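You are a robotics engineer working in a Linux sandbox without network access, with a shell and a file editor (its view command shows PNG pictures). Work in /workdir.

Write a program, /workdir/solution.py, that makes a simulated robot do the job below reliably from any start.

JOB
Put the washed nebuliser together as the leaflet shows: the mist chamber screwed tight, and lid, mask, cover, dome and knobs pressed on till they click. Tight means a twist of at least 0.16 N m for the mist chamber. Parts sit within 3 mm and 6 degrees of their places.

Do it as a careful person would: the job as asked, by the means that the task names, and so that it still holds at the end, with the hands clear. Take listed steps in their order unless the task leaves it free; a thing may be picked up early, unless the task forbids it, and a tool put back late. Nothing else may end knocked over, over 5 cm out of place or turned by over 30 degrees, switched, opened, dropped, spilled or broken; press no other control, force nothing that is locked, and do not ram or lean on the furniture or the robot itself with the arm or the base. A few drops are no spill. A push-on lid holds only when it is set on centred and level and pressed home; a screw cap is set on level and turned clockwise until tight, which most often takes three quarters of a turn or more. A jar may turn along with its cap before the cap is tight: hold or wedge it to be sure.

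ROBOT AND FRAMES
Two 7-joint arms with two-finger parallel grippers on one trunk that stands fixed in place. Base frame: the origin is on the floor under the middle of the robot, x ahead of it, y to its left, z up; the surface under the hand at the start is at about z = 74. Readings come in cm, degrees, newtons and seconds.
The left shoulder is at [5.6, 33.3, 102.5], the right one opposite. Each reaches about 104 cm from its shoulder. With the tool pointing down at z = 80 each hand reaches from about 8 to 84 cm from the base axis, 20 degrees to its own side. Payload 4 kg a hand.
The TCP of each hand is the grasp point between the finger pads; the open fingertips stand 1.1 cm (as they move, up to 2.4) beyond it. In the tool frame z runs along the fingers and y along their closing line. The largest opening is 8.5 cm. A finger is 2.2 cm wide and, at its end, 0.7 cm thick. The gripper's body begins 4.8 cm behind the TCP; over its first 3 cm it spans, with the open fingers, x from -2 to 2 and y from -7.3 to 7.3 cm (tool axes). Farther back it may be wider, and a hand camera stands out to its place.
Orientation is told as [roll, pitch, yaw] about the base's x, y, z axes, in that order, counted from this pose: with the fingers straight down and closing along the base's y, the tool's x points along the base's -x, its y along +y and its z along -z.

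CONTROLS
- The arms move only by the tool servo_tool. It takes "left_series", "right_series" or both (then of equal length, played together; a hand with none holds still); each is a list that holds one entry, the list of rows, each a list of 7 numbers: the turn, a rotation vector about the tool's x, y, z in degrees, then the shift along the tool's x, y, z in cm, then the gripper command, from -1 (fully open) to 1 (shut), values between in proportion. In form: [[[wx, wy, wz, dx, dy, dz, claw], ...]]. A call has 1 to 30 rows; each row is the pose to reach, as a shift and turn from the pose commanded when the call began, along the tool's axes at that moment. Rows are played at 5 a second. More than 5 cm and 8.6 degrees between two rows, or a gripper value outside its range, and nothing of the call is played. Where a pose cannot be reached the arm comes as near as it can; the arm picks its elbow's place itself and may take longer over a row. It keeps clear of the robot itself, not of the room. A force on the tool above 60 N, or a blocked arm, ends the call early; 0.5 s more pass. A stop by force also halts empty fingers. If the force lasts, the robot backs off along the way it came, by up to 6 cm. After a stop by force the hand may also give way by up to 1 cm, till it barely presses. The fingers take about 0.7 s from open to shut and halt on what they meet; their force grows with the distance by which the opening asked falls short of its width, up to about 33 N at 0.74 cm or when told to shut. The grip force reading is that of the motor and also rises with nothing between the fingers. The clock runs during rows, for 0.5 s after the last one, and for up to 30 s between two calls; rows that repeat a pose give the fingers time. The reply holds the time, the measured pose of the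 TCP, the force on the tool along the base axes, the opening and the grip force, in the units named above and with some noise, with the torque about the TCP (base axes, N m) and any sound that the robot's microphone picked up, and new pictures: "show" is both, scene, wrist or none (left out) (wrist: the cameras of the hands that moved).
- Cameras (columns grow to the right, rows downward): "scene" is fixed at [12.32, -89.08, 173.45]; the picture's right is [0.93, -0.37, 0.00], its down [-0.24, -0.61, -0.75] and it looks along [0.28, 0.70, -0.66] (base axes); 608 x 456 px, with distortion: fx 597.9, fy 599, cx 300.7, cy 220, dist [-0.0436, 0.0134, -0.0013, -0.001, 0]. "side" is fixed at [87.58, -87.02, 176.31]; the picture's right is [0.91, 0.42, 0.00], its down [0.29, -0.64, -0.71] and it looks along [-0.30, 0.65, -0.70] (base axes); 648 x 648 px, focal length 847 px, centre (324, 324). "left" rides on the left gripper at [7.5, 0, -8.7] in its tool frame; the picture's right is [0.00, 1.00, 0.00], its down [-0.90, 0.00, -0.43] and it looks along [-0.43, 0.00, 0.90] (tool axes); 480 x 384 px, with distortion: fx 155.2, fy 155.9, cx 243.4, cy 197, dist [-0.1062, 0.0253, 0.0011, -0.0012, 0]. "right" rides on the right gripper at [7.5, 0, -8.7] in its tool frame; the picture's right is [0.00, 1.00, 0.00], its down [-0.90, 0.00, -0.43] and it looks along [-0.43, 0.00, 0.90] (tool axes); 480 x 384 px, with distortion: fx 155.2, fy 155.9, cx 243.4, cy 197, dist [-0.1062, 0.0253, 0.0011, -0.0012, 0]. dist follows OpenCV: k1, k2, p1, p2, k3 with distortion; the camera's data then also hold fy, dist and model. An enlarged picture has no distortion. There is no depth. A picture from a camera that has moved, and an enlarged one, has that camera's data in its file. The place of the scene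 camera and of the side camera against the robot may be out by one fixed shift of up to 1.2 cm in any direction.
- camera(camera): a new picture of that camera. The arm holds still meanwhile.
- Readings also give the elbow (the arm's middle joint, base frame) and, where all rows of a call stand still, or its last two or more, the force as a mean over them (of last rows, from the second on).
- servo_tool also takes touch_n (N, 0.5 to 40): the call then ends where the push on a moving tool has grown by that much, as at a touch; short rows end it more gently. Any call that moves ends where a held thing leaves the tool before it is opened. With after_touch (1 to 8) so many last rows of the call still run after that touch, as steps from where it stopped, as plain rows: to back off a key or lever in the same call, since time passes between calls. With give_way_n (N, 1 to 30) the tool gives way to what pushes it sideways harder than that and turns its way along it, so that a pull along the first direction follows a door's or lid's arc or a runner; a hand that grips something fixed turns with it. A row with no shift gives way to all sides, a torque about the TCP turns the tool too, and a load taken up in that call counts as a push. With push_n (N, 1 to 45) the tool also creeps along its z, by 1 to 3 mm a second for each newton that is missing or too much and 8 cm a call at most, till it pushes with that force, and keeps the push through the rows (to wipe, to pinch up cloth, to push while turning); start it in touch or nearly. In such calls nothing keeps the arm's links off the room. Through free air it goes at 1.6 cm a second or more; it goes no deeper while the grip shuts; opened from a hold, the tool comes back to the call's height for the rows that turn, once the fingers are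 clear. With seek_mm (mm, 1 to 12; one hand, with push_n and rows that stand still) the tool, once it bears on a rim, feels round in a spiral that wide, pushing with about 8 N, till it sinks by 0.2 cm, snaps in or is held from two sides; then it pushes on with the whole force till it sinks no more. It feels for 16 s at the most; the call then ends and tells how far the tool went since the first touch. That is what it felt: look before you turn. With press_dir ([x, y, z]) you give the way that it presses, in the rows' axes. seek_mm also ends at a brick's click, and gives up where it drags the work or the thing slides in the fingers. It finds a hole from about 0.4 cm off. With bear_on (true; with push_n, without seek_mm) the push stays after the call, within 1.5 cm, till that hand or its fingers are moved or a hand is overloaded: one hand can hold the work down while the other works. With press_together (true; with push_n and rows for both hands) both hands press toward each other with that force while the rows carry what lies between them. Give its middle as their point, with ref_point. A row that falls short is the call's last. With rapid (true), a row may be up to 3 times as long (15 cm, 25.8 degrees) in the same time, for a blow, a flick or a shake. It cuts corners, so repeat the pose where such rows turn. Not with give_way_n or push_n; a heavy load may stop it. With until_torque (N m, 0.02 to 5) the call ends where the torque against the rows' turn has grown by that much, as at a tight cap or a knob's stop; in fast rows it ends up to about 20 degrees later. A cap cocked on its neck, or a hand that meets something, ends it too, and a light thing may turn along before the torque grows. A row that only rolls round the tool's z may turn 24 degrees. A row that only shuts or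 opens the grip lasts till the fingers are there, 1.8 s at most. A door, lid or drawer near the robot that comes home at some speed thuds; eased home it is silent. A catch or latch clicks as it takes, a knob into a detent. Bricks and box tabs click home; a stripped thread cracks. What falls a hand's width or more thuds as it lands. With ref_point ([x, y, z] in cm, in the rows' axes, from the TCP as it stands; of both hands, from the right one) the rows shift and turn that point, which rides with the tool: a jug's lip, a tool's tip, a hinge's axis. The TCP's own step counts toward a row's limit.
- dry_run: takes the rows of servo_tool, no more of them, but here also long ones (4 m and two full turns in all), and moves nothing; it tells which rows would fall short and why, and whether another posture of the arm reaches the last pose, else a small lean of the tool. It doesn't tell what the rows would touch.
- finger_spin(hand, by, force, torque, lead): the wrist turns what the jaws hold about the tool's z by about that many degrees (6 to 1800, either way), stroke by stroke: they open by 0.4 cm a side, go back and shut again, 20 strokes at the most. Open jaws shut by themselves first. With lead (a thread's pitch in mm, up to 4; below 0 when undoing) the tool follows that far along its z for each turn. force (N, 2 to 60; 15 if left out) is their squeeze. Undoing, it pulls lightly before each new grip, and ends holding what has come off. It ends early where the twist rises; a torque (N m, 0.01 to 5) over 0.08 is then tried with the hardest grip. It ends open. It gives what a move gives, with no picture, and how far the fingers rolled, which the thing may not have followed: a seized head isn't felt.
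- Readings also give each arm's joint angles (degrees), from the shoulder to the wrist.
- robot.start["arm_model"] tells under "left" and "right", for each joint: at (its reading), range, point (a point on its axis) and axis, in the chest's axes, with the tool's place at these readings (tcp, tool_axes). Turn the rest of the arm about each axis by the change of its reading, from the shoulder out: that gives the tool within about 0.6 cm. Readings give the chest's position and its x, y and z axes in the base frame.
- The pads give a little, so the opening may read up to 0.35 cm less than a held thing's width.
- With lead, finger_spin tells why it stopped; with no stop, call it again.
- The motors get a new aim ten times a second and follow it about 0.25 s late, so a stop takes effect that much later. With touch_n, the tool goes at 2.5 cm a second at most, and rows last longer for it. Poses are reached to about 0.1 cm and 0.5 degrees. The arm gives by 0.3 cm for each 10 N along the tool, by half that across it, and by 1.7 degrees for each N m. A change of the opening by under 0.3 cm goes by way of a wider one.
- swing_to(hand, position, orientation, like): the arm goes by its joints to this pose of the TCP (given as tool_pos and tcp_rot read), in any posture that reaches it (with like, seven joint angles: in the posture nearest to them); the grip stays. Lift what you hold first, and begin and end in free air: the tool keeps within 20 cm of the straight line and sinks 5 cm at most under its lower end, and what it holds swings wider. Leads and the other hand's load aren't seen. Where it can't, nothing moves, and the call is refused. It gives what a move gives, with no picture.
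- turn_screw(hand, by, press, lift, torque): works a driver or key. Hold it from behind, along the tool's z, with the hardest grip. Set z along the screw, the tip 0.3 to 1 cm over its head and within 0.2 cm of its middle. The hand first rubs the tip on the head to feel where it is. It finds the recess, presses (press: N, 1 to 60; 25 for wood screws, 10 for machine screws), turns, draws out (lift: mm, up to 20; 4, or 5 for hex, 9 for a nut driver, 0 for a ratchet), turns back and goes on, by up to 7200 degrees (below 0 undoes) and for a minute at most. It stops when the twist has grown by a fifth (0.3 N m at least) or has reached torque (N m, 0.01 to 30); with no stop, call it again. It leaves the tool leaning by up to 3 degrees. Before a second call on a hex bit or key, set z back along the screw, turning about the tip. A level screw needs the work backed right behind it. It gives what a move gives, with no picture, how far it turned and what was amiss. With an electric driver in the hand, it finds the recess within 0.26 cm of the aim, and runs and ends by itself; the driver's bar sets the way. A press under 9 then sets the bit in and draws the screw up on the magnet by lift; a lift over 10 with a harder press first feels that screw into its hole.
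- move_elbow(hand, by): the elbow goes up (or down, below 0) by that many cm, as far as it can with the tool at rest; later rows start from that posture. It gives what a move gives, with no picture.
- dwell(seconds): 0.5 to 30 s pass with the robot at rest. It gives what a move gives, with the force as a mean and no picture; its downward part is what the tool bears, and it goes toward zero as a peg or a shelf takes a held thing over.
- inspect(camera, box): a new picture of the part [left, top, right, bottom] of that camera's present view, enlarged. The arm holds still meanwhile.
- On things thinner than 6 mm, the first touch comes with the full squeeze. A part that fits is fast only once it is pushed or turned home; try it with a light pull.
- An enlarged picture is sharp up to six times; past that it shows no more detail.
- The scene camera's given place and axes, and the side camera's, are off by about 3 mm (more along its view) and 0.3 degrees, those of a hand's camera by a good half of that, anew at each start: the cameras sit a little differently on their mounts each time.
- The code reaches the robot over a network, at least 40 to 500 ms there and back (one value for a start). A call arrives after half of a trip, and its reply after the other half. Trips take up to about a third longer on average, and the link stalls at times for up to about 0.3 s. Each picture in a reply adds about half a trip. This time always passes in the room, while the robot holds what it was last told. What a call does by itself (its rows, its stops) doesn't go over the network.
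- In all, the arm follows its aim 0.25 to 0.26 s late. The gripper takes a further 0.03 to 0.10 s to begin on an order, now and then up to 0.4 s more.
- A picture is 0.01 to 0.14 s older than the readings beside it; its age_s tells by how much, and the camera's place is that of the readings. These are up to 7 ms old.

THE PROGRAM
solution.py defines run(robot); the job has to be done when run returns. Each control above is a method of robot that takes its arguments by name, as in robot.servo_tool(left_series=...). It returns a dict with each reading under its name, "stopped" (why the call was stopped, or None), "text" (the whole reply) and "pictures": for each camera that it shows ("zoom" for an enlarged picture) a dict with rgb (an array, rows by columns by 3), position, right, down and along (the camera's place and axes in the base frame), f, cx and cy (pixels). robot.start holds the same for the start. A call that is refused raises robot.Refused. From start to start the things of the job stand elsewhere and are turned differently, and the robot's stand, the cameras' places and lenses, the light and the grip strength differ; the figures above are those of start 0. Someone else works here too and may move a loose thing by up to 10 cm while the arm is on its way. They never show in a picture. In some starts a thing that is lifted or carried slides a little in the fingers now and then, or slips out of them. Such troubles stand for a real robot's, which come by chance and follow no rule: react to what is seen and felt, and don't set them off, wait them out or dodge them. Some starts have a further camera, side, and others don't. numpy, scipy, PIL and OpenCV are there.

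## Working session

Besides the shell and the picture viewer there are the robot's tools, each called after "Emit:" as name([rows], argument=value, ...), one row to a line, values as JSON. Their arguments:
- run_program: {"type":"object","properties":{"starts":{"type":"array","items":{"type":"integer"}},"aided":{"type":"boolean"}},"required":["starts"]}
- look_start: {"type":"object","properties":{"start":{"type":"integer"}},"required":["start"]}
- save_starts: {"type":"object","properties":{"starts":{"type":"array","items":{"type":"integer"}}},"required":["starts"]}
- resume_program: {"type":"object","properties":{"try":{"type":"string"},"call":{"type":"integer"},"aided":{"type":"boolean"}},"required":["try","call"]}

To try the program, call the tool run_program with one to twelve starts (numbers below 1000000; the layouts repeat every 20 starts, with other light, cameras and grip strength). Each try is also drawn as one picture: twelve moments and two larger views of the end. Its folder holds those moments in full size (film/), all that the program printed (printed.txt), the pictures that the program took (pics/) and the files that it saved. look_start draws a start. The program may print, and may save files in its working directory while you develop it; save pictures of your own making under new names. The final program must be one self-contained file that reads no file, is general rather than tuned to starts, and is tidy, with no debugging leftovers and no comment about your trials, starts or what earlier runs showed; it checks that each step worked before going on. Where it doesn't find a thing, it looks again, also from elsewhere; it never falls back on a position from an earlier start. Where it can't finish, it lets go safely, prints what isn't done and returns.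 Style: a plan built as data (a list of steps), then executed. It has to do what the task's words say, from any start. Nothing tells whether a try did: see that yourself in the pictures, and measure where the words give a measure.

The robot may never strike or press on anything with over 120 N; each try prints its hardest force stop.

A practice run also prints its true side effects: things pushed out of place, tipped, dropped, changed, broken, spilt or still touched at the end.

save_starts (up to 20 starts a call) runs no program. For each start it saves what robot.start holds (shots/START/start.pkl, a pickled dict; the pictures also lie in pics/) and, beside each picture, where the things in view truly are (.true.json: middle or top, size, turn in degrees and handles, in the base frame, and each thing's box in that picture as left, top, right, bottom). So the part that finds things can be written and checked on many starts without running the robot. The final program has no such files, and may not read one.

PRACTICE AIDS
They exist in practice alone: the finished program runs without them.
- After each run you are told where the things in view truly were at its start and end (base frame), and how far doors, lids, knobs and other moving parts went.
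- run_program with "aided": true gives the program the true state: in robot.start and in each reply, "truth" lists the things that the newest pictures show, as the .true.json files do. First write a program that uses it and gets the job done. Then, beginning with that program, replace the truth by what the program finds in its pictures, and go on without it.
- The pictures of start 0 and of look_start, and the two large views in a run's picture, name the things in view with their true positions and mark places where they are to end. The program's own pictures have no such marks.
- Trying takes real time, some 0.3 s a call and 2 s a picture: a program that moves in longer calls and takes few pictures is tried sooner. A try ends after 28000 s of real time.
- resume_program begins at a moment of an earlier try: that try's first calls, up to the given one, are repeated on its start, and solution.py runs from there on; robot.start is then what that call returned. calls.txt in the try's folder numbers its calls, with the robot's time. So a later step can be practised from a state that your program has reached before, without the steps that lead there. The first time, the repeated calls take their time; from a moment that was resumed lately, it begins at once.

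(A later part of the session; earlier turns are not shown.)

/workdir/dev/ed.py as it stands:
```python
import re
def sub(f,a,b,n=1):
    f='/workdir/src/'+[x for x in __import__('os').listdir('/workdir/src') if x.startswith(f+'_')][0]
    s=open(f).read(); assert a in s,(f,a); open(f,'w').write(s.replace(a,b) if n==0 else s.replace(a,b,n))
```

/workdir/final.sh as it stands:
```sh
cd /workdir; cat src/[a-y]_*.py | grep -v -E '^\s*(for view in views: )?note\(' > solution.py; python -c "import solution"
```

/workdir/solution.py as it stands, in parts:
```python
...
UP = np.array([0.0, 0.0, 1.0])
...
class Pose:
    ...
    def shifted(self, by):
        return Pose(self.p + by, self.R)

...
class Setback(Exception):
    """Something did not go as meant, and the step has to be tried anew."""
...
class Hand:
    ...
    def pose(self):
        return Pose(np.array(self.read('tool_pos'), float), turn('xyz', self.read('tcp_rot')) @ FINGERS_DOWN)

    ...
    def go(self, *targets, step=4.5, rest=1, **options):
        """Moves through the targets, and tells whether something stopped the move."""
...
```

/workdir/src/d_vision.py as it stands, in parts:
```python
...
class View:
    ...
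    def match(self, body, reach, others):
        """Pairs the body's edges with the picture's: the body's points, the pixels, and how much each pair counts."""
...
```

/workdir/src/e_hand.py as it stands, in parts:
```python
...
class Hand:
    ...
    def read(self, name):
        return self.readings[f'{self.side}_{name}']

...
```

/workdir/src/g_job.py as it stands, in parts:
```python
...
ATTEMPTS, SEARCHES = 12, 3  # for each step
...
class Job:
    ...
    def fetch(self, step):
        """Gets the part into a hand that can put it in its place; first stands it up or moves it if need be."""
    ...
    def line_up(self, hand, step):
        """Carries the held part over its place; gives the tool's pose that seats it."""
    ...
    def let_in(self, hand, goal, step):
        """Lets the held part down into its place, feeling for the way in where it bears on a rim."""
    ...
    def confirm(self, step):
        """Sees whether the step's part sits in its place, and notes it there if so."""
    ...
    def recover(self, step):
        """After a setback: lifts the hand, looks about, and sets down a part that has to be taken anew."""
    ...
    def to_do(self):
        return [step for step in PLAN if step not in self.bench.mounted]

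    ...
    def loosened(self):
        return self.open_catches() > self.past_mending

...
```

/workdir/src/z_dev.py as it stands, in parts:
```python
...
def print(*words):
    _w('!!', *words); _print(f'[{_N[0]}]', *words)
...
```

Emit:
run_program(starts=[71,80,81,82,83,84,85,86,87,88])

```text
start 71: the program ran to its end; ended at 632 s after 323 calls; force stops 0; side effects: none; picture: runs/033_start71/film.png
truly, at the start (base frame, cm): nebuliser unit middle [58.7, -11.4, 78.6], turned -21.0 degrees; tank seal middle [61.5, 28.6, 74.7], turned 92.0 degrees; solution cup middle [38.9, -11.1, 75.8], turned -48.0 degrees; splash guard middle [52.1, 8.4, 75.6], turned 153.0 degrees; air duct middle [63.5, -46.6, 76.0], turned -30.0 degrees; air filter middle [66.5, -35.0, 75.0], turned -135.0 degrees; water float middle [39.1, -20.1, 75.2], turned -155.0 degrees; mist chamber middle [44.0, 18.2, 77.7], turned 102.0 degrees; chamber lid middle [62.7, 10.9, 75.7], turned -141.0 degrees; round face mask middle [37.5, 26.3, 76.7], turned 178.0 degrees; filter cover middle [47.4, -34.1, 75.2], turned -109.0 degrees; float dome middle [37.6, -31.4, 75.7], turned -156.0 degrees; control knob middle [54.1, -27.7, 74.9], turned -65.0 degrees; control knob middle [37.0, -39.2, 74.9], turned 131.0 degrees; clamp bar middle [57.0, 33.5, 74.6], turned -90.0 degrees; thumb nut middle [41.5, 34.0, 74.8], turned 90.0 degrees
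truly, at the end (base frame, cm): nebuliser unit middle [58.7, -11.4, 78.6], turned -21.0 degrees; tank seal middle [53.2, -8.4, 83.1], turned 107.0 degrees; solution cup middle [53.2, -8.3, 83.4], turned -48.0 degrees; splash guard middle [53.3, -8.4, 88.7], turned 139.0 degrees; air duct middle [61.4, -7.0, 83.0], turned -22.0 degrees; air filter middle [67.9, -11.0, 82.0], turned -165.0 degrees; water float middle [59.7, -12.2, 82.2], turned -154.0 degrees; mist chamber middle [53.2, -8.3, 85.6], turned -90.0 degrees; chamber lid middle [53.2, -8.3, 90.3], turned -156.0 degrees; round face mask middle [53.2, -8.3, 92.5], turned 147.0 degrees; filter cover middle [67.8, -11.1, 82.3], turned -94.0 degrees; float dome middle [59.7, -12.2, 82.7], turned -142.0 degrees; control knob middle [65.4, -18.3, 81.9], turned -50.0 degrees; control knob middle [60.4, -17.0, 81.9], turned 136.0 degrees; thumb nut middle [41.5, 52.0, 74.8], turned 90.0 degrees; thumb nut middle [41.5, 46.0, 74.8], turned 90.0 degrees
[67] The nebuliser is put together.

start 80: the program ran to its end; ended at 816 s after 394 calls; force stops 0; side effects: none; picture: runs/033_start80/film.png
truly, at the start (base frame, cm): nebuliser unit middle [54.4, 5.3, 78.6], turned 82.0 degrees; tank seal middle [52.3, 26.8, 74.7], turned 136.0 degrees; solution cup middle [79.1, 38.1, 75.8], turned 20.0 degrees; splash guard middle [69.3, 30.3, 75.6], turned -176.0 degrees; air duct middle [61.9, -32.8, 76.0], turned 30.0 degrees; air filter middle [72.3, -24.0, 75.0], turned 134.0 degrees; water float middle [49.8, -30.7, 75.2], turned -112.0 degrees; mist chamber middle [72.6, 14.6, 77.7], turned 176.0 degrees; chamber lid middle [39.9, 2.7, 75.7], turned -113.0 degrees; round face mask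 middle [43.9, 34.3, 76.7], turned 178.0 degrees; filter cover middle [76.5, -9.9, 75.2], turned 8.0 degrees; float dome middle [49.8, -14.2, 75.7], turned -172.0 degrees; control knob middle [40.2, 18.1, 74.9], turned 173.0 degrees; control knob middle [73.1, -1.6, 74.9], turned 45.0 degrees; thumb nut middle [46.5, 49.0, 74.8], turned 90.0 degrees; clamp bar middle [62.0, 48.5, 74.6], turned -90.0 degrees
truly, at the end (base frame, cm): nebuliser unit middle [54.4, 5.3, 78.6], turned 82.0 degrees; tank seal middle [52.7, -0.8, 83.1], turned 90.0 degrees; solution cup middle [52.7, -0.8, 83.4], turned -140.0 degrees; splash guard middle [52.7, -0.7, 88.7], turned 155.0 degrees; air duct middle [49.6, 6.9, 83.0], turned 82.0 degrees; air filter middle [52.1, 14.1, 82.0], turned 148.0 degrees; water float middle [55.0, 6.5, 82.2], turned -67.0 degrees; mist chamber middle [52.8, -0.7, 85.6], turned 46.0 degrees; chamber lid middle [52.8, -0.8, 90.3], turned 22.0 degrees; round face mask middle [52.8, -0.8, 92.5], turned 147.0 degrees; filter cover middle [52.1, 14.1, 82.3], turned 39.0 degrees; float dome middle [55.0, 6.4, 82.7], turned -173.0 degrees; control knob middle [59.5, 8.2, 81.9], turned -161.0 degrees; control knob middle [59.6, 13.4, 81.9], turned -154.0 degrees; thumb nut middle [46.5, 49.0, 74.8], turned 90.0 degrees; black lead middle [46.7, -54.0, 74.3]
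truly, parts that move: monitor switch turns from -10 (shut) to 10 (open) degrees: -10 at the start, -10 to -10 on the way, -10 at the end
[11] filter cover: it is not where it was seen
[75] The nebuliser is put together.

start 81: the program ran to its end; ended at 674 s after 361 calls; force stops 0; side effects: none; picture: runs/033_start81/film.png
truly, at the start (base frame, cm): nebuliser unit middle [43.9, -2.8, 78.6], turned -90.0 degrees; tank seal middle [57.6, 10.4, 74.7], turned 89.0 degrees; solution cup middle [40.3, 35.6, 75.8], turned -35.0 degrees; splash guard middle [38.7, 15.6, 75.6], turned -119.0 degrees; air duct middle [30.5, -38.2, 76.0], turned 179.0 degrees; air filter middle [40.5, -30.5, 75.0], turned -140.0 degrees; water float middle [28.8, -24.6, 75.2], turned -69.0 degrees; mist chamber middle [25.4, 28.1, 77.7], turned -144.0 degrees; chamber lid middle [47.4, 25.0, 75.7], turned 18.0 degrees; round face mask middle [27.3, 1.3, 76.7], turned 67.0 degrees; filter cover middle [47.9, -32.7, 75.2], turned 33.0 degrees; float dome middle [40.3, -20.9, 75.7], turned -177.0 degrees; control knob middle [56.1, -0.3, 74.9], turned 76.0 degrees; control knob middle [58.0, -7.8, 74.9], turned -46.0 degrees; clamp bar middle [47.0, 43.5, 74.6], turned -90.0 degrees; nebuliser leaflet middle [73.5, 1.7, 87.3], turned -94.0 degrees
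truly, at the end (base frame, cm): nebuliser unit middle [39.1, -0.6, 78.6], turned -87.0 degrees; tank seal middle [39.6, 5.6, 83.1], turned 103.0 degrees; solution cup middle [39.6, 5.6, 83.4], turned -65.0 degrees; splash guard middle [39.5, 5.7, 88.7], turned 135.0 degrees; air duct middle [44.1, -1.3, 83.0], turned -87.0 degrees; air filter middle [43.1, -8.9, 82.0], turned -112.0 degrees; water float middle [38.8, -1.9, 82.2], turned -83.0 degrees; mist chamber middle [39.6, 5.6, 85.6], turned 99.0 degrees; chamber lid middle [39.6, 5.6, 90.3], turned -12.0 degrees; round face mask middle [39.6, 5.6, 92.5], turned -158.0 degrees; filter cover middle [43.0, -8.8, 82.3], turned 33.0 degrees; float dome middle [38.7, -1.8, 82.7], turned -161.0 degrees; control knob middle [35.5, -9.6, 81.9], turned 60.0 degrees; control knob middle [34.6, -4.4, 81.9], turned -46.0 degrees; winder cheek middle [47.0, 55.0, 76.8], turned -90.0 degrees; thumb nut middle [31.5, 50.0, 74.8], turned 90.0 degrees
[4] air filter: its place is not where it was
[74] The nebuliser is put together.

start 82: the program ran to its end; ended at 622 s after 338 calls; force stops 0; side effects: none; picture: runs/033_start82/film.png
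truly, at the start (base frame, cm): nebuliser unit middle [55.1, 0.4, 78.6], turned -80.0 degrees; tank seal middle [42.3, 19.6, 74.7], turned 32.0 degrees; solution cup middle [35.2, 9.1, 75.8], turned 21.0 degrees; splash guard middle [50.5, 31.1, 75.6], turned 21.0 degrees; air duct middle [69.1, 12.4, 76.0], turned 84.0 degrees; air filter middle [37.1, -24.0, 75.0], turned 25.0 degrees; water float middle [47.4, -25.4, 75.2], turned 108.0 degrees; mist chamber middle [52.3, 42.0, 77.7], turned -152.0 degrees; chamber lid middle [52.8, 18.8, 75.7], turned 141.0 degrees; round face mask middle [40.8, 30.8, 76.7], turned 97.0 degrees; filter cover middle [72.9, -23.4, 75.2], turned 167.0 degrees; float dome middle [47.5, -20.8, 75.7], turned -85.0 degrees; control knob middle [53.0, -22.1, 74.9], turned 141.0 degrees; control knob middle [41.4, 2.6, 74.9], turned 83.0 degrees; battery pack middle [70.0, -47.0, 80.8], turned -90.0 degrees; black plug middle [54.6, -51.0, 74.7], turned -90.0 degrees
truly, at the end (base frame, cm): nebuliser unit middle [55.1, 0.4, 78.6], turned -82.0 degrees; tank seal middle [55.0, 6.6, 83.1], turned 1.0 degrees; solution cup middle [55.0, 6.6, 83.4], turned 35.0 degrees; splash guard middle [55.0, 6.7, 88.7], turned -9.0 degrees; air duct middle [60.2, 0.3, 83.0], turned 98.0 degrees; air filter middle [59.8, -7.4, 82.0], turned 39.0 degrees; water float middle [54.9, -0.9, 82.2], turned 46.0 degrees; mist chamber middle [55.0, 6.6, 85.6], turned 30.0 degrees; chamber lid middle [55.0, 6.6, 90.3], turned 47.0 degrees; round face mask middle [55.1, 6.6, 92.5], turned 68.0 degrees; filter cover middle [59.9, -7.4, 82.3], turned 133.0 degrees; float dome middle [54.9, -0.9, 82.7], turned -73.0 degrees; control knob middle [51.1, -3.8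, 81.9], turned 157.0 degrees; control knob middle [52.4, -8.9, 81.9], turned -146.0 degrees; thumb nut middle [41.5, 49.0, 74.8], turned 90.0 degrees; thumb nut middle [41.5, 55.0, 74.8], turned 90.0 degrees
truly, parts that move: monitor switch turns from -10 (shut) to 10 (open) degrees: -10 at the start, -10 to -10 on the way, -10 at the end
[67] The nebuliser is put together.

start 83: the program ran to its end; ended at 692 s after 356 calls; force stops 0; side effects: none; picture: runs/033_start83/film.png
truly, at the start (base frame, cm): nebuliser unit middle [48.8, -6.3, 78.6], turned -95.0 degrees; tank seal middle [32.7, -16.7, 74.7], turned 10.0 degrees; solution cup middle [40.7, 15.3, 75.8], turned -89.0 degrees; splash guard middle [59.3, 23.1, 75.6], turned -107.0 degrees; air duct middle [32.7, 4.2, 76.0], turned 112.0 degrees; air filter middle [62.3, -18.2, 75.0], turned -135.0 degrees; water float middle [35.8, -25.8, 75.2], turned 72.0 degrees; mist chamber middle [62.9, 9.5, 77.7], turned -82.0 degrees; chamber lid middle [48.9, 15.2, 75.7], turned -154.0 degrees; round face mask middle [49.1, 26.3, 76.7], turned 11.0 degrees; filter cover middle [42.6, -32.3, 75.2], turned 23.0 degrees; float dome middle [55.0, -23.0, 75.7], turned 104.0 degrees; control knob middle [61.1, -9.0, 74.9], turned -49.0 degrees; control knob middle [32.7, -39.1, 74.9], turned -13.0 degrees; thumb nut middle [36.5, 39.0, 74.8], turned 90.0 degrees; clamp bar middle [52.0, 38.5, 74.6], turned -90.0 degrees
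truly, at the end (base frame, cm): nebuliser unit middle [48.8, -6.3, 78.6], turned -95.0 degrees; tank seal middle [50.1, -0.3, 83.1], turned 124.0 degrees; solution cup middle [50.0, -0.3, 83.4], turned -89.0 degrees; splash guard middle [50.1, -0.3, 88.7], turned -108.0 degrees; air duct middle [53.6, -7.7, 83.0], turned 84.0 degrees; air filter middle [51.6, -15.0, 82.0], turned 90.0 degrees; water float middle [48.3, -7.5, 82.2], turned 87.0 degrees; mist chamber middle [50.1, -0.2, 85.6], turned 145.0 degrees; chamber lid middle [50.2, -0.3, 90.3], turned -168.0 degrees; round face mask middle [50.2, -0.3, 92.5], turned -3.0 degrees; filter cover middle [51.6, -15.0, 82.3], turned 38.0 degrees; float dome middle [48.2, -7.5, 82.7], turned -120.0 degrees; control knob middle [43.8, -9.5, 81.9], turned -19.0 degrees; control knob middle [44.0, -14.7, 81.9], turned 136.0 degrees; thumb nut middle [36.5, 51.0, 74.8], turned 90.0 degrees; thumb nut middle [36.5, 45.0, 74.8], turned 90.0 degrees
[33] air duct: it is not where it was seen
[71] The nebuliser is put together.

start 84: the program ran to its end; ended at 624 s after 336 calls; force stops 0; side effects: none; picture: runs/033_start84/film.png
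truly, at the start (base frame, cm): nebuliser unit middle [54.0, -2.0, 78.6], turned -90.0 degrees; tank seal middle [48.4, 31.3, 74.7], turned 180.0 degrees; solution cup middle [40.8, -2.8, 75.8], turned 39.0 degrees; splash guard middle [66.3, 27.4, 75.6], turned 46.0 degrees; air duct middle [37.6, -12.5, 76.0], turned 133.0 degrees; air filter middle [50.5, -19.8, 75.0], turned -161.0 degrees; water float middle [48.5, -24.8, 75.2], turned -149.0 degrees; mist chamber middle [67.7, 17.7, 77.7], turned -127.0 degrees; chamber lid middle [67.7, -12.3, 75.7], turned -60.0 degrees; round face mask middle [45.0, 15.5, 76.7], turned 74.0 degrees; filter cover middle [58.0, -32.6, 75.2], turned -28.0 degrees; float dome middle [58.1, -21.2, 75.7], turned -55.0 degrees; control knob middle [35.2, -25.5, 74.9], turned -11.0 degrees; control knob middle [34.2, -2.4, 74.9], turned -119.0 degrees; thumb nut middle [41.5, 44.0, 74.8], turned 90.0 degrees; clamp bar middle [57.0, 43.5, 74.6], turned -90.0 degrees
truly, at the end (base frame, cm): nebuliser unit middle [54.1, -1.9, 78.6], turned -90.0 degrees; tank seal middle [54.9, 4.2, 83.1], turned -149.0 degrees; solution cup middle [54.9, 4.1, 83.4], turned -128.0 degrees; splash guard middle [55.0, 4.2, 88.7], turned 60.0 degrees; air duct middle [59.1, -2.8, 83.0], turned -90.0 degrees; air filter middle [57.6, -10.4, 82.0], turned 123.0 degrees; water float middle [53.7, -3.2, 82.2], turned -135.0 degrees; mist chamber middle [54.9, 4.2, 85.6], turned 86.0 degrees; chamber lid middle [54.9, 4.2, 90.3], turned -60.0 degrees; round face mask middle [54.9, 4.2, 92.5], turned 119.0 degrees; filter cover middle [57.6, -10.4, 82.3], turned -28.0 degrees; float dome middle [53.6, -3.1, 82.7], turned -71.0 degrees; control knob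 middle [49.4, -5.5, 81.9], turned 4.0 degrees; control knob middle [50.0, -10.7, 81.9], turned -104.0 degrees; thumb nut middle [41.5, 50.0, 74.8], turned 90.0 degrees; thumb nut middle [41.5, 56.0, 74.8], turned 90.0 degrees
[67] The nebuliser is put together.

start 85: the program ran to its end; ended at 718 s after 351 calls; force stops 0; side effects: none; picture: runs/033_start85/film.png
truly, at the start (base frame, cm): nebuliser unit middle [57.6, -6.0, 78.6], turned 88.0 degrees; tank seal middle [65.1, 13.8, 74.7], turned 55.0 degrees; solution cup middle [38.7, 25.5, 75.8], turned 156.0 degrees; splash guard middle [40.1, 17.6, 75.6], turned 13.0 degrees; air duct middle [56.9, -36.5, 76.0], turned 94.0 degrees; air filter middle [55.8, -26.5, 75.0], turned 4.0 degrees; water float middle [43.4, -14.5, 75.2], turned -27.0 degrees; mist chamber middle [59.2, 27.9, 77.7], turned -54.0 degrees; chamber lid middle [48.0, 16.4, 75.7], turned 90.0 degrees; round face mask middle [38.3, 6.8, 76.7], turned -37.0 degrees; filter cover middle [47.8, -26.3, 75.2], turned -113.0 degrees; float dome middle [65.0, -43.7, 75.7], turned -143.0 degrees; control knob middle [42.4, -3.3, 74.9], turned -167.0 degrees; control knob middle [39.9, -20.0, 74.9], turned 39.0 degrees; thumb nut middle [36.5, 39.0, 74.8], turned 90.0 degrees; clamp bar middle [52.0, 38.5, 74.6], turned -90.0 degrees
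truly, at the end (base frame, cm): nebuliser unit middle [57.7, -6.0, 78.6], turned 88.0 degrees; tank seal middle [56.7, -12.2, 83.1], turned 69.0 degrees; solution cup middle [56.6, -12.3, 83.4], turned 125.0 degrees; splash guard middle [56.6, -12.2, 88.7], turned -33.0 degrees; air duct middle [52.7, -4.9, 83.0], turned -92.0 degrees; air filter middle [54.4, 2.6, 82.0], turned 63.0 degrees; water float middle [58.2, -4.8, 82.2], turned 32.0 degrees; mist chamber middle [56.6, -12.1, 85.6], turned -46.0 degrees; chamber lid middle [56.6, -12.1, 90.3], turned 75.0 degrees; round face mask middle [56.6, -12.1, 92.5], turned -67.0 degrees; filter cover middle [54.4, 2.6, 82.3], turned -115.0 degrees; float dome middle [58.1, -4.8, 82.7], turned -173.0 degrees; control knob middle [62.0, 2.7, 81.9], turned 73.0 degrees; control knob middle [62.4, -2.5, 81.9], turned 53.0 degrees; thumb nut middle [36.5, 51.0, 74.8], turned 90.0 degrees; thumb nut middle [36.5, 45.0, 74.8], turned 90.0 degrees
[11] filter cover: it is not where it was seen
[72] The nebuliser is put together.

start 86: the program ran to its end; ended at 727 s after 385 calls; force stops 0; side effects: none; picture: runs/033_start86/film.png
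truly, at the start (base frame, cm): nebuliser unit middle [43.2, -7.3, 78.6], turned -99.0 degrees; tank seal middle [27.7, -10.0, 74.7], turned 147.0 degrees; solution cup middle [57.1, 30.2, 75.8], turned -4.0 degrees; splash guard middle [36.8, -24.5, 75.6], turned 170.0 degrees; air duct middle [63.7, -30.8, 76.0], turned 101.0 degrees; air filter middle [48.7, -33.5, 75.0], turned -177.0 degrees; water float middle [58.8, -37.8, 75.2], turned 21.0 degrees; mist chamber middle [36.3, 12.4, 77.7], turned -51.0 degrees; chamber lid middle [36.7, 27.5, 75.7], turned 7.0 degrees; round face mask middle [49.6, 16.9, 76.7], turned -21.0 degrees; filter cover middle [61.5, -2.8, 75.2], turned 135.0 degrees; float dome middle [56.0, -20.5, 75.7], turned 133.0 degrees; control knob middle [25.0, -19.9, 74.9], turned -151.0 degrees; control knob middle [22.7, -34.3, 74.9], turned -99.0 degrees; nebuliser leaflet middle [77.1, -4.3, 87.3], turned -91.0 degrees; battery pack middle [60.0, -57.0, 80.8], turned -90.0 degrees
truly, at the end (base frame, cm): nebuliser unit middle [43.1, -7.3, 78.6], turned -99.0 degrees; tank seal middle [44.9, -1.3, 83.1], turned 72.0 degrees; solution cup middle [44.9, -1.3, 83.4], turned -3.0 degrees; splash guard middle [44.9, -1.2, 88.7], turned 141.0 degrees; air duct middle [47.9, -8.9, 83.0], turned -99.0 degrees; air filter middle [45.4, -16.2, 82.0], turned -147.0 degrees; water float middle [42.5, -8.4, 82.2], turned 76.0 degrees; mist chamber middle [44.9, -1.3, 85.6], turned 117.0 degrees; chamber lid middle [44.9, -1.3, 90.3], turned -23.0 degrees; round face mask middle [44.9, -1.3, 92.5], turned -52.0 degrees; filter cover middle [45.4, -16.2, 82.3], turned 106.0 degrees; float dome middle [42.6, -8.4, 82.7], turned 147.0 degrees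; control knob middle [38.0, -10.2, 81.9], turned -177.0 degrees; control knob middle [37.8, -15.4, 81.9], turned 161.0 degrees; winder cheek middle [47.0, 50.0, 76.8], turned -90.0 degrees; winder cheek middle [47.0, 56.0, 76.8], turned -90.0 degrees
[6] water float: it is not where it was seen
[74] The nebuliser is put together.

start 87: the program ran to its end; ended at 794 s after 356 calls; force stops 0; side effects: none; picture: runs/033_start87/film.png
truly, at the start (base frame, cm): nebuliser unit middle [54.2, -10.1, 78.6], turned -115.0 degrees; tank seal middle [31.8, 22.9, 74.7], turned -89.0 degrees; solution cup middle [41.7, 14.7, 75.8], turned 166.0 degrees; splash guard middle [36.5, -11.0, 75.6], turned 11.0 degrees; air duct middle [35.5, -34.9, 76.0], turned -112.0 degrees; air filter middle [47.5, -60.5, 75.0], turned 130.0 degrees; water float middle [38.4, -16.9, 75.2], turned 178.0 degrees; mist chamber middle [60.4, 15.2, 77.7], turned -124.0 degrees; chamber lid middle [35.7, 3.0, 75.7], turned 58.0 degrees; round face mask middle [50.8, 13.2, 76.7], turned 118.0 degrees; filter cover middle [56.8, -48.9, 75.2], turned 86.0 degrees; float dome middle [43.4, -44.5, 75.7], turned 141.0 degrees; control knob middle [29.5, -13.2, 74.9], turned 165.0 degrees; control knob middle [55.9, -40.4, 74.9], turned -161.0 degrees; battery pack middle [65.0, -67.0, 80.8], turned -90.0 degrees; clamp bar middle [52.0, 28.5, 74.6], turned -90.0 degrees
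truly, at the end (base frame, cm): nebuliser unit middle [54.2, -10.1, 78.6], turned -116.0 degrees; tank seal middle [57.6, -4.8, 83.1], turned 16.0 degrees; solution cup middle [57.6, -4.9, 83.4], turned 165.0 degrees; splash guard middle [57.6, -4.9, 88.7], turned 11.0 degrees; air duct middle [58.4, -13.1, 83.0], turned -116.0 degrees; air filter middle [53.9, -19.2, 82.0], turned 130.0 degrees; water float middle [53.3, -11.0, 82.2], turned -122.0 degrees; mist chamber middle [57.6, -4.9, 85.6], turned 75.0 degrees; chamber lid middle [57.6, -4.9, 90.3], turned 74.0 degrees; round face mask middle [57.6, -4.9, 92.5], turned 117.0 degrees; filter cover middle [53.8, -19.3, 82.3], turned 55.0 degrees; float dome middle [53.3, -11.1, 82.7], turned -175.0 degrees; control knob middle [48.5, -11.4, 81.9], turned 149.0 degrees; control knob middle [46.8, -16.4, 81.9], turned 1.0 degrees; thumb nut middle [36.5, 47.0, 74.8], turned 90.0 degrees; thumb nut middle [36.5, 41.0, 74.8], turned 90.0 degrees
[27] control knob: it left the fingers
[76] The nebuliser is put together.

start 88: the program ran to its end; ended at 613 s after 348 calls; force stops 0; side effects: none; picture: runs/033_start88/film.png
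truly, at the start (base frame, cm): nebuliser unit middle [47.7, -4.3, 78.6], turned -92.0 degrees; tank seal middle [50.1, 19.6, 74.7], turned -94.0 degrees; solution cup middle [60.5, 34.2, 75.8], turned 24.0 degrees; splash guard middle [32.4, 3.2, 75.6], turned -40.0 degrees; air duct middle [43.7, -33.4, 76.0], turned -174.0 degrees; air filter middle [34.6, -9.7, 75.0], turned -139.0 degrees; water float middle [56.6, -18.8, 75.2], turned -4.0 degrees; mist chamber middle [37.0, 32.8, 77.7], turned -116.0 degrees; chamber lid middle [59.7, 18.6, 75.7], turned 12.0 degrees; round face mask middle [46.1, 30.1, 76.7], turned -166.0 degrees; filter cover middle [53.7, -26.3, 75.2], turned -40.0 degrees; float dome middle [60.2, -11.4, 75.7], turned -86.0 degrees; control knob middle [39.7, -28.0, 74.9], turned 4.0 degrees; control knob middle [39.0, -21.9, 74.9], turned -140.0 degrees; clamp bar middle [47.0, 43.5, 74.6], turned -90.0 degrees; nebuliser leaflet middle [75.6, -12.8, 87.3], turned -91.0 degrees
truly, at the end (base frame, cm): nebuliser unit middle [47.8, -4.3, 78.6], turned -92.0 degrees; tank seal middle [48.7, 1.8, 83.1], turned -125.0 degrees; solution cup middle [48.7, 1.7, 83.4], turned 53.0 degrees; splash guard middle [48.8, 1.8, 88.7], turned -8.0 degrees; air duct middle [52.7, -5.4, 83.0], turned -92.0 degrees; air filter middle [51.1, -12.8, 82.0], turned -124.0 degrees; water float middle [47.4, -5.5, 82.2], turned 87.0 degrees; mist chamber middle [48.7, 1.9, 85.6], turned 37.0 degrees; chamber lid middle [48.7, 1.9, 90.3], turned 42.0 degrees; round face mask middle [48.7, 1.9, 92.5], turned 164.0 degrees; filter cover middle [51.1, -12.8, 82.3], turned -40.0 degrees; float dome middle [47.3, -5.5, 82.7], turned -56.0 degrees; control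 knob middle [43.1, -7.8, 81.9], turned 77.0 degrees; control knob middle [43.5, -13.0, 81.9], turned -139.0 degrees; winder cheek middle [47.0, 55.0, 76.8], turned -90.0 degrees; thumb nut middle [31.5, 50.0, 74.8], turned 90.0 degrees
[51] splash guard: it is not where it was seen
[69] The nebuliser is put together.
```

```bash
cd /workdir && python - <<'EOF'
import re,glob,collections
S=collections.defaultdict(list)
for d in sorted(glob.glob('runs/033*')):
    part=None; txt=open(d+'/log.txt').read(); s=d[-2:]
    seeks=[]
    for l in txt.split('\n'):
        m=re.match(r'#\[(\d+)\] pick (\w+ \w+) \w+ (\S+)',l)
        if m: part=m.group(2).split()[1]; S['pick'].append((float(m.group(3)),s,part))
        m=re.match(r'#\[(\d+)\] (check|base|grip|unit) (\S+) (?:\d+ )?\[(.*?)\]',l)
        if m:
            S[m.group(2)].append((float(m.group(3)),s,part))
            if m.group(2)=='check': S['checkoff'].append((-round(sum(float(x)**2 for x in m.group(4).split())**.5,2),s,part))
        m=re.match(r'#\[(\d+)\] hold \w+ \w+ \((\S+),',l)
        if m: S['hold'].append((float(m.group(2)),s,part))
        if l.startswith('#    seek'): seeks.append(part)
    print(s,txt.count('snap',0) and re.findall(r'heard: ([a-z, ]+?)(?: stopped|\n)',txt).__len__(), 'pop' in txt,'thud' in txt, seeks, re.findall(r'#    spin (.*)',txt)[0][:110])
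for k,v in S.items(): print(k,len(v),sorted(v)[:9])
EOF
```

```text
71 6 False False ['seal'] 502.0 the twist at the wrist rose to the torque asked for [-0.18  0.14 -0.04]
80 6 False False ['dome', 'seal'] 512.0 the twist at the wrist rose to the torque asked for [0.08 0.03 0.13]
81 6 False False ['seal'] 526.0 the twist at the wrist rose to the torque asked for [ 0.01 -0.02  0.02]
82 6 False False ['knob'] 512.0 the twist at the wrist rose to the torque asked for [ 0.12 -0.09  0.1 ]
83 6 False False [] 522.0 the twist at the wrist rose to the torque asked for [0.08 0.03 0.11]
84 6 False False ['dome'] 512.0 the twist at the wrist rose to the torque asked for [-0.04 -0.01 -0.07]
85 6 False False ['dome', 'duct'] 530.0 the twist at the wrist rose to the torque asked for [0.07 0.08 0.1 ]
86 6 False False [] 521.0 the twist at the wrist rose to the torque asked for [ 0.01  0.09 -0.03]
87 7 False True [] 530.0 the twist at the wrist rose to the torque asked for [-0.02  0.04 -0.04]
88 6 False False ['knob', 'seal'] 521.0 the twist at the wrist rose to the torque asked for [ 0.08 -0.1   0.03]
pick 146 [(0.03, '83', 'duct'), (0.03, '88', 'guard'), (0.04, '80', 'cover'), (0.04, '85', 'cover'), (0.05, '86', 'float'), (0.7, '85', 'mask'), (0.73, '84', 'mask'), (0.74, '81', 'mask'), (0.75, '71', 'mask')]
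grip 141 [(0.74, '88', 'mask'), (0.75, '83', 'mask'), (0.76, '81', 'chamber'), (0.76, '82', 'mask'), (0.77, '71', 'mask'), (0.77, '80', 'mask'), (0.77, '84', 'mask'), (0.77, '85', 'mask'), (0.77, '86', 'chamber')]
hold 131 [(0.69, '81', 'mask'), (0.71, '82', 'knob'), (0.75, '80', 'knob'), (0.75, '82', 'mask'), (0.75, '85', 'mask'), (0.75, '88', 'mask'), (0.76, '80', 'mask'), (0.76, '83', 'mask'), (0.76, '84', 'mask')]
base 131 [(0.23, '81', 'filter'), (0.64, '82', 'chamber'), (0.65, '85', 'chamber'), (0.66, '81', 'chamber'), (0.69, '83', 'chamber'), (0.7, '71', 'cover'), (0.71, '71', 'chamber'), (0.73, '86', 'chamber'), (0.74, '88', 'chamber')]
check 140 [(0.63, '87', 'filter'), (0.68, '80', 'filter'), (0.69, '85', 'filter'), (0.76, '83', 'filter'), (0.78, '84', 'filter'), (0.79, '88', 'filter'), (0.8, '80', 'cover'), (0.8, '86', 'filter'), (0.81, '82', 'filter')]
checkoff 140 [(-0.26, '82', 'chamber'), (-0.24, '87', 'mask'), (-0.22, '87', 'filter'), (-0.19, '85', 'mask'), (-0.18, '80', 'filter'), (-0.18, '88', 'mask'), (-0.16, '80', 'guard'), (-0.16, '84', 'chamber'), (-0.16, '84', 'mask')]
unit 17 [(0.58, '81', 'filter'), (0.63, '86', 'float'), (0.67, '85', 'cover'), (0.69, '80', 'cover'), (0.71, '87', 'mask'), (0.73, '84', 'mask'), (0.73, '87', 'knob'), (0.75, '81', 'mask'), (0.77, '82', 'mask')]
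```

```bash
cd /workdir && sh final.sh && cmp solution.py old/final_v3.py && python dev/lint.py; grep -n -i -E "note\(|_T\[|debug|start [0-9]|trial|open\(|pickle|truth" solution.py; grep -h "unit 0" runs/033*/log.txt | sort -k3 | head -3; sed -n '/^class Job/,/def travel/p;/def let_in/,/def screw/p;/def recover/,$p' solution.py
```

```text
unused def run
unused def click
unused def screw
#[5] unit 0.58 156 [-4.67  2.21  0.  ]
#[7] unit 0.63 271 [-0.03 -0.12  0.  ]
#[12] unit 0.67 363 [ 0.07 -0.03  0.  ]
class Job:
    def __init__(self, robot):
        readings = dict(robot.start)
        self.hands = [Hand(robot, side, readings) for side in ('right', 'left')]
        self.active = self.hands[0]
        self.bench = Bench(self.hands)
        self.trail = {}  # for each kind of part, the places along which it last went
        self.doubt = dict.fromkeys((step.part for step in PLAN), 0)  # from 2 on, it may have fallen over
        self.strikes = 0  # from 2 on, the held part is set down and taken anew
        self.vain_searches = 0
        self.past_mending = 0  # catches that let go and did not take again when pressed

    # ---- getting about

    def travel(self, hand, target):
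    def let_in(self, hand, goal, step):
        """Lets the held part down into its place, feeling for the way in where it bears on a rim."""
        def caught():
            if self.loosened():
                raise Setback('a catch was heard to let go')
            play = 0.75 if step.fixing == 'screw' else 0.35
            return hand.pose.p[2] > goal.p[2] + play and not (step.fixing == 'click' and hand.clicked())

        hand.go(goal.shifted(UP * (step.entry + 1.2)), step=1.0)
        above = goal.shifted(UP * (step.entry + 0.5))
        hand.go(above, step=0.5)
        hand.settle(above, 0.06)
        hand.go(goal.shifted(-0.5 * UP), step=0.2, rest=0, touch_n=3)
        if caught():
            hand.go(goal.at_height(hand.pose.p[2] + 0.1), rest=2)
            hand.go(goal.shifted(-0.5 * UP), step=0.15, rest=0, touch_n=7)
        for width in (2, 4):
            if caught():
                hand.push(9, seek_mm=width)
        if caught():
            self.strikes += 1
            raise Setback('it did not go in')

    def seat(self, hand):
        """Presses a part lightly home, and lets go."""
        hand.push(6)
        hand.push(2)
        hand.release()

    def click(self, hand):
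        """Presses a part on till it clicks, and lets go. One that does not click is left to right itself."""
        held, first = hand.held, hand.pose
        for _ in range(3):
            for force in (12, 20, 26):
                hand.push(force)
                if hand.clicked():
                    break
            hand.push(2)
            hand.release()
            if hand.clicked():
                return
            hand.go(first.shifted(0.3 * UP), rest=2)
            hand.grip(0)
            hand.held = held
            if not hand.holding() or self.loosened():
                break
        self.strikes += 1
        raise Setback('it did not click')

    def screw(self, hand):
    def recover(self, step):
        """After a setback: lifts the hand, looks about, and sets down a part that has to be taken anew."""
        hand = self.active
        if hand.held and not hand.holding():
            kind, hand.held = hand.held.kind, None
            first, last = self.trail[kind][0], hand.pose.p
            self.trail[kind] = [(first + last) / 2, last, first]
            self.doubt[kind] += 2
        hand.go(hand.pose.shifted(0.8 * UP), step=0.1, rest=0)
        hand.go(hand.pose.at_height(max(hand.pose.p[2], min(hand.pose.p[2] + 5, TABLE + 27))), step=1.5)
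        if not hand.held:
            hand.grip(8.5)
        self.take_stock(self.find_unit())
        if hand.held and (self.strikes >= 2 or self.loosened()):
            self.doubt[hand.held.kind] += 1
            self.set_down(hand, step)

    def complete(self, step):
        """Works at a step till it is done or a loose catch has to be seen to first; False if it gives up."""
        self.bench.tried, self.vain_searches = [], 0
        for attempt in range(ATTEMPTS):
            if self.vain_searches >= SEARCHES:
                break
            try:
                if attempt:
                    self.recover(step)
                    if self.loosened():
                        return True
                hand = self.active if self.active.held else self.fetch(step)
                goal = self.line_up(hand, step)
                hand.heard = ''
                self.let_in(hand, goal, step)
                getattr(self, step.fixing)(hand)
                hand.go(hand.pose.shifted(UP * (step.part.height - step.part.tips + 4)), step=1.5)
                if self.confirm(step):
                    return True
                raise Setback('it does not sit in its place')
            except Setback as setback:
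                print(f'{step.part.name}: {setback}')
        return False

    def to_do(self):
        return [step for step in PLAN if step not in self.bench.mounted]

    def catches(self):
        return [step for step in self.bench.mounted if step.fixing == 'click']

    def open_catches(self):
        """How many of the parts that were clicked on have been heard to come loose."""
        return max(len(self.catches()) - sum(hand.latched for hand in self.hands), 0)

    def loosened(self):
        return self.open_catches() > self.past_mending

    def press_over(self):
        """Presses the clicked parts that lie free home again, the latest first, till all catches hold."""
        for step in sorted(self.catches(), key=PLAN.index, reverse=True):
            if self.loosened() and all(other.onto is not step.part for other in self.bench.mounted):
                self.press_home(step)

    def look_over(self):
        """Sees that the outer parts that no catch holds still sit in their places, and strikes off the others."""
        sound = []
        self.find_unit()
        for step in reversed(PLAN):
            part = self.bench.mounted.get(step)
            if part and all(apart(part.middle, other.middle) > 1.5 for other in sound):
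                if step.fixing == 'seat' or self.open_catches():
                    del self.bench.mounted[step]
                if step in self.bench.mounted or self.confirm(step):
                    sound.append(part)

    def finish(self):
        """Sets down what is still held, and takes the hands out of the way."""
        hand = self.active
        if hand.holding():
            hand.go(hand.pose.shifted(4 * UP), step=1.5)
            self.set_down(hand, self.to_do()[0])
        hand.held = None
        self.travel(hand, hand.rest)


def insist(action):
    """Tries an action up to three times, and tells whether it went through."""
    for _ in range(3):
        try:
            action()
            return True
        except Setback as setback:
            print(f'{action.__name__}: {setback}')
    return False


def run(robot):
    job = Job(robot)
    if insist(job.survey):
        for _ in range(2 * len(PLAN)):
            if not (job.to_do() and job.complete(job.to_do()[0])):
                break
            if job.loosened() or not job.to_do():
                insist(job.look_over)
                insist(job.press_over)
                job.past_mending = job.open_catches()
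    insist(job.finish)
    undone = ', '.join([step.part.name for step in job.to_do()] + ['a catch that let go'] * job.open_catches())
    print(f'Not done: {undone}' if undone else 'The nebuliser is put together.')
```

```bash
cd /workdir && cat > /tmp/e5.py <<'EOF'
exec(open('/workdir/dev/ed.py').read())
s = open('/workdir/src/g_job.py').read()
a, b = s.index('    def complete(self, step):'), s.index('    def to_do(self):')
s = s[:a] + '''    def put_on(self, step):
        hand = self.active if self.active.held else self.fetch(step)
        goal = self.line_up(hand, step)
        hand.heard = ''
        self.let_in(hand, goal, step)
        getattr(self, step.fixing)(hand)
        hand.go(hand.pose.shifted(UP * (step.part.height - step.part.tips + 4)), step=1.5)

    def complete(self, step):
        """Works at a step till it is done or a loose catch has to be seen to first; False if it gives up."""
        self.bench.tried, self.vain_searches, is_on = [], 0, False
        for attempt in range(ATTEMPTS):
            if self.vain_searches >= SEARCHES:
                break
            try:
                if attempt:
                    self.recover(step)
                    if self.loosened():
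                        return True
                if not is_on:
                    self.put_on(step)
                    is_on = True
                if self.confirm(step):
                    return True
                is_on = False
                raise Setback('it does not sit in its place')
            except Setback as setback:
                print(f'{step.part.name}: {setback}')
        return False

''' + s[b:]
s = s.replace('''"""Sees that the outer parts that no catch holds still sit in their places, and strikes off the others."""''',
              '''"""Looks at the outer parts that could have come off, and strikes off those that have."""''')
s = s.replace('''"""Presses a part on till it clicks, and lets go. One that does not click is left to right itself."""''',
              '''"""Presses a part on till it clicks, and lets go. One that does not click is gripped and pressed anew."""''')
open('/workdir/src/g_job.py', 'w').write(s)
EOF
python /tmp/e5.py; sh final.sh && python dev/lint.py; awk 'length>120' solution.py; cp solution.py old/final_v4.py
```

```text
unused def run
unused def click
unused def screw
```

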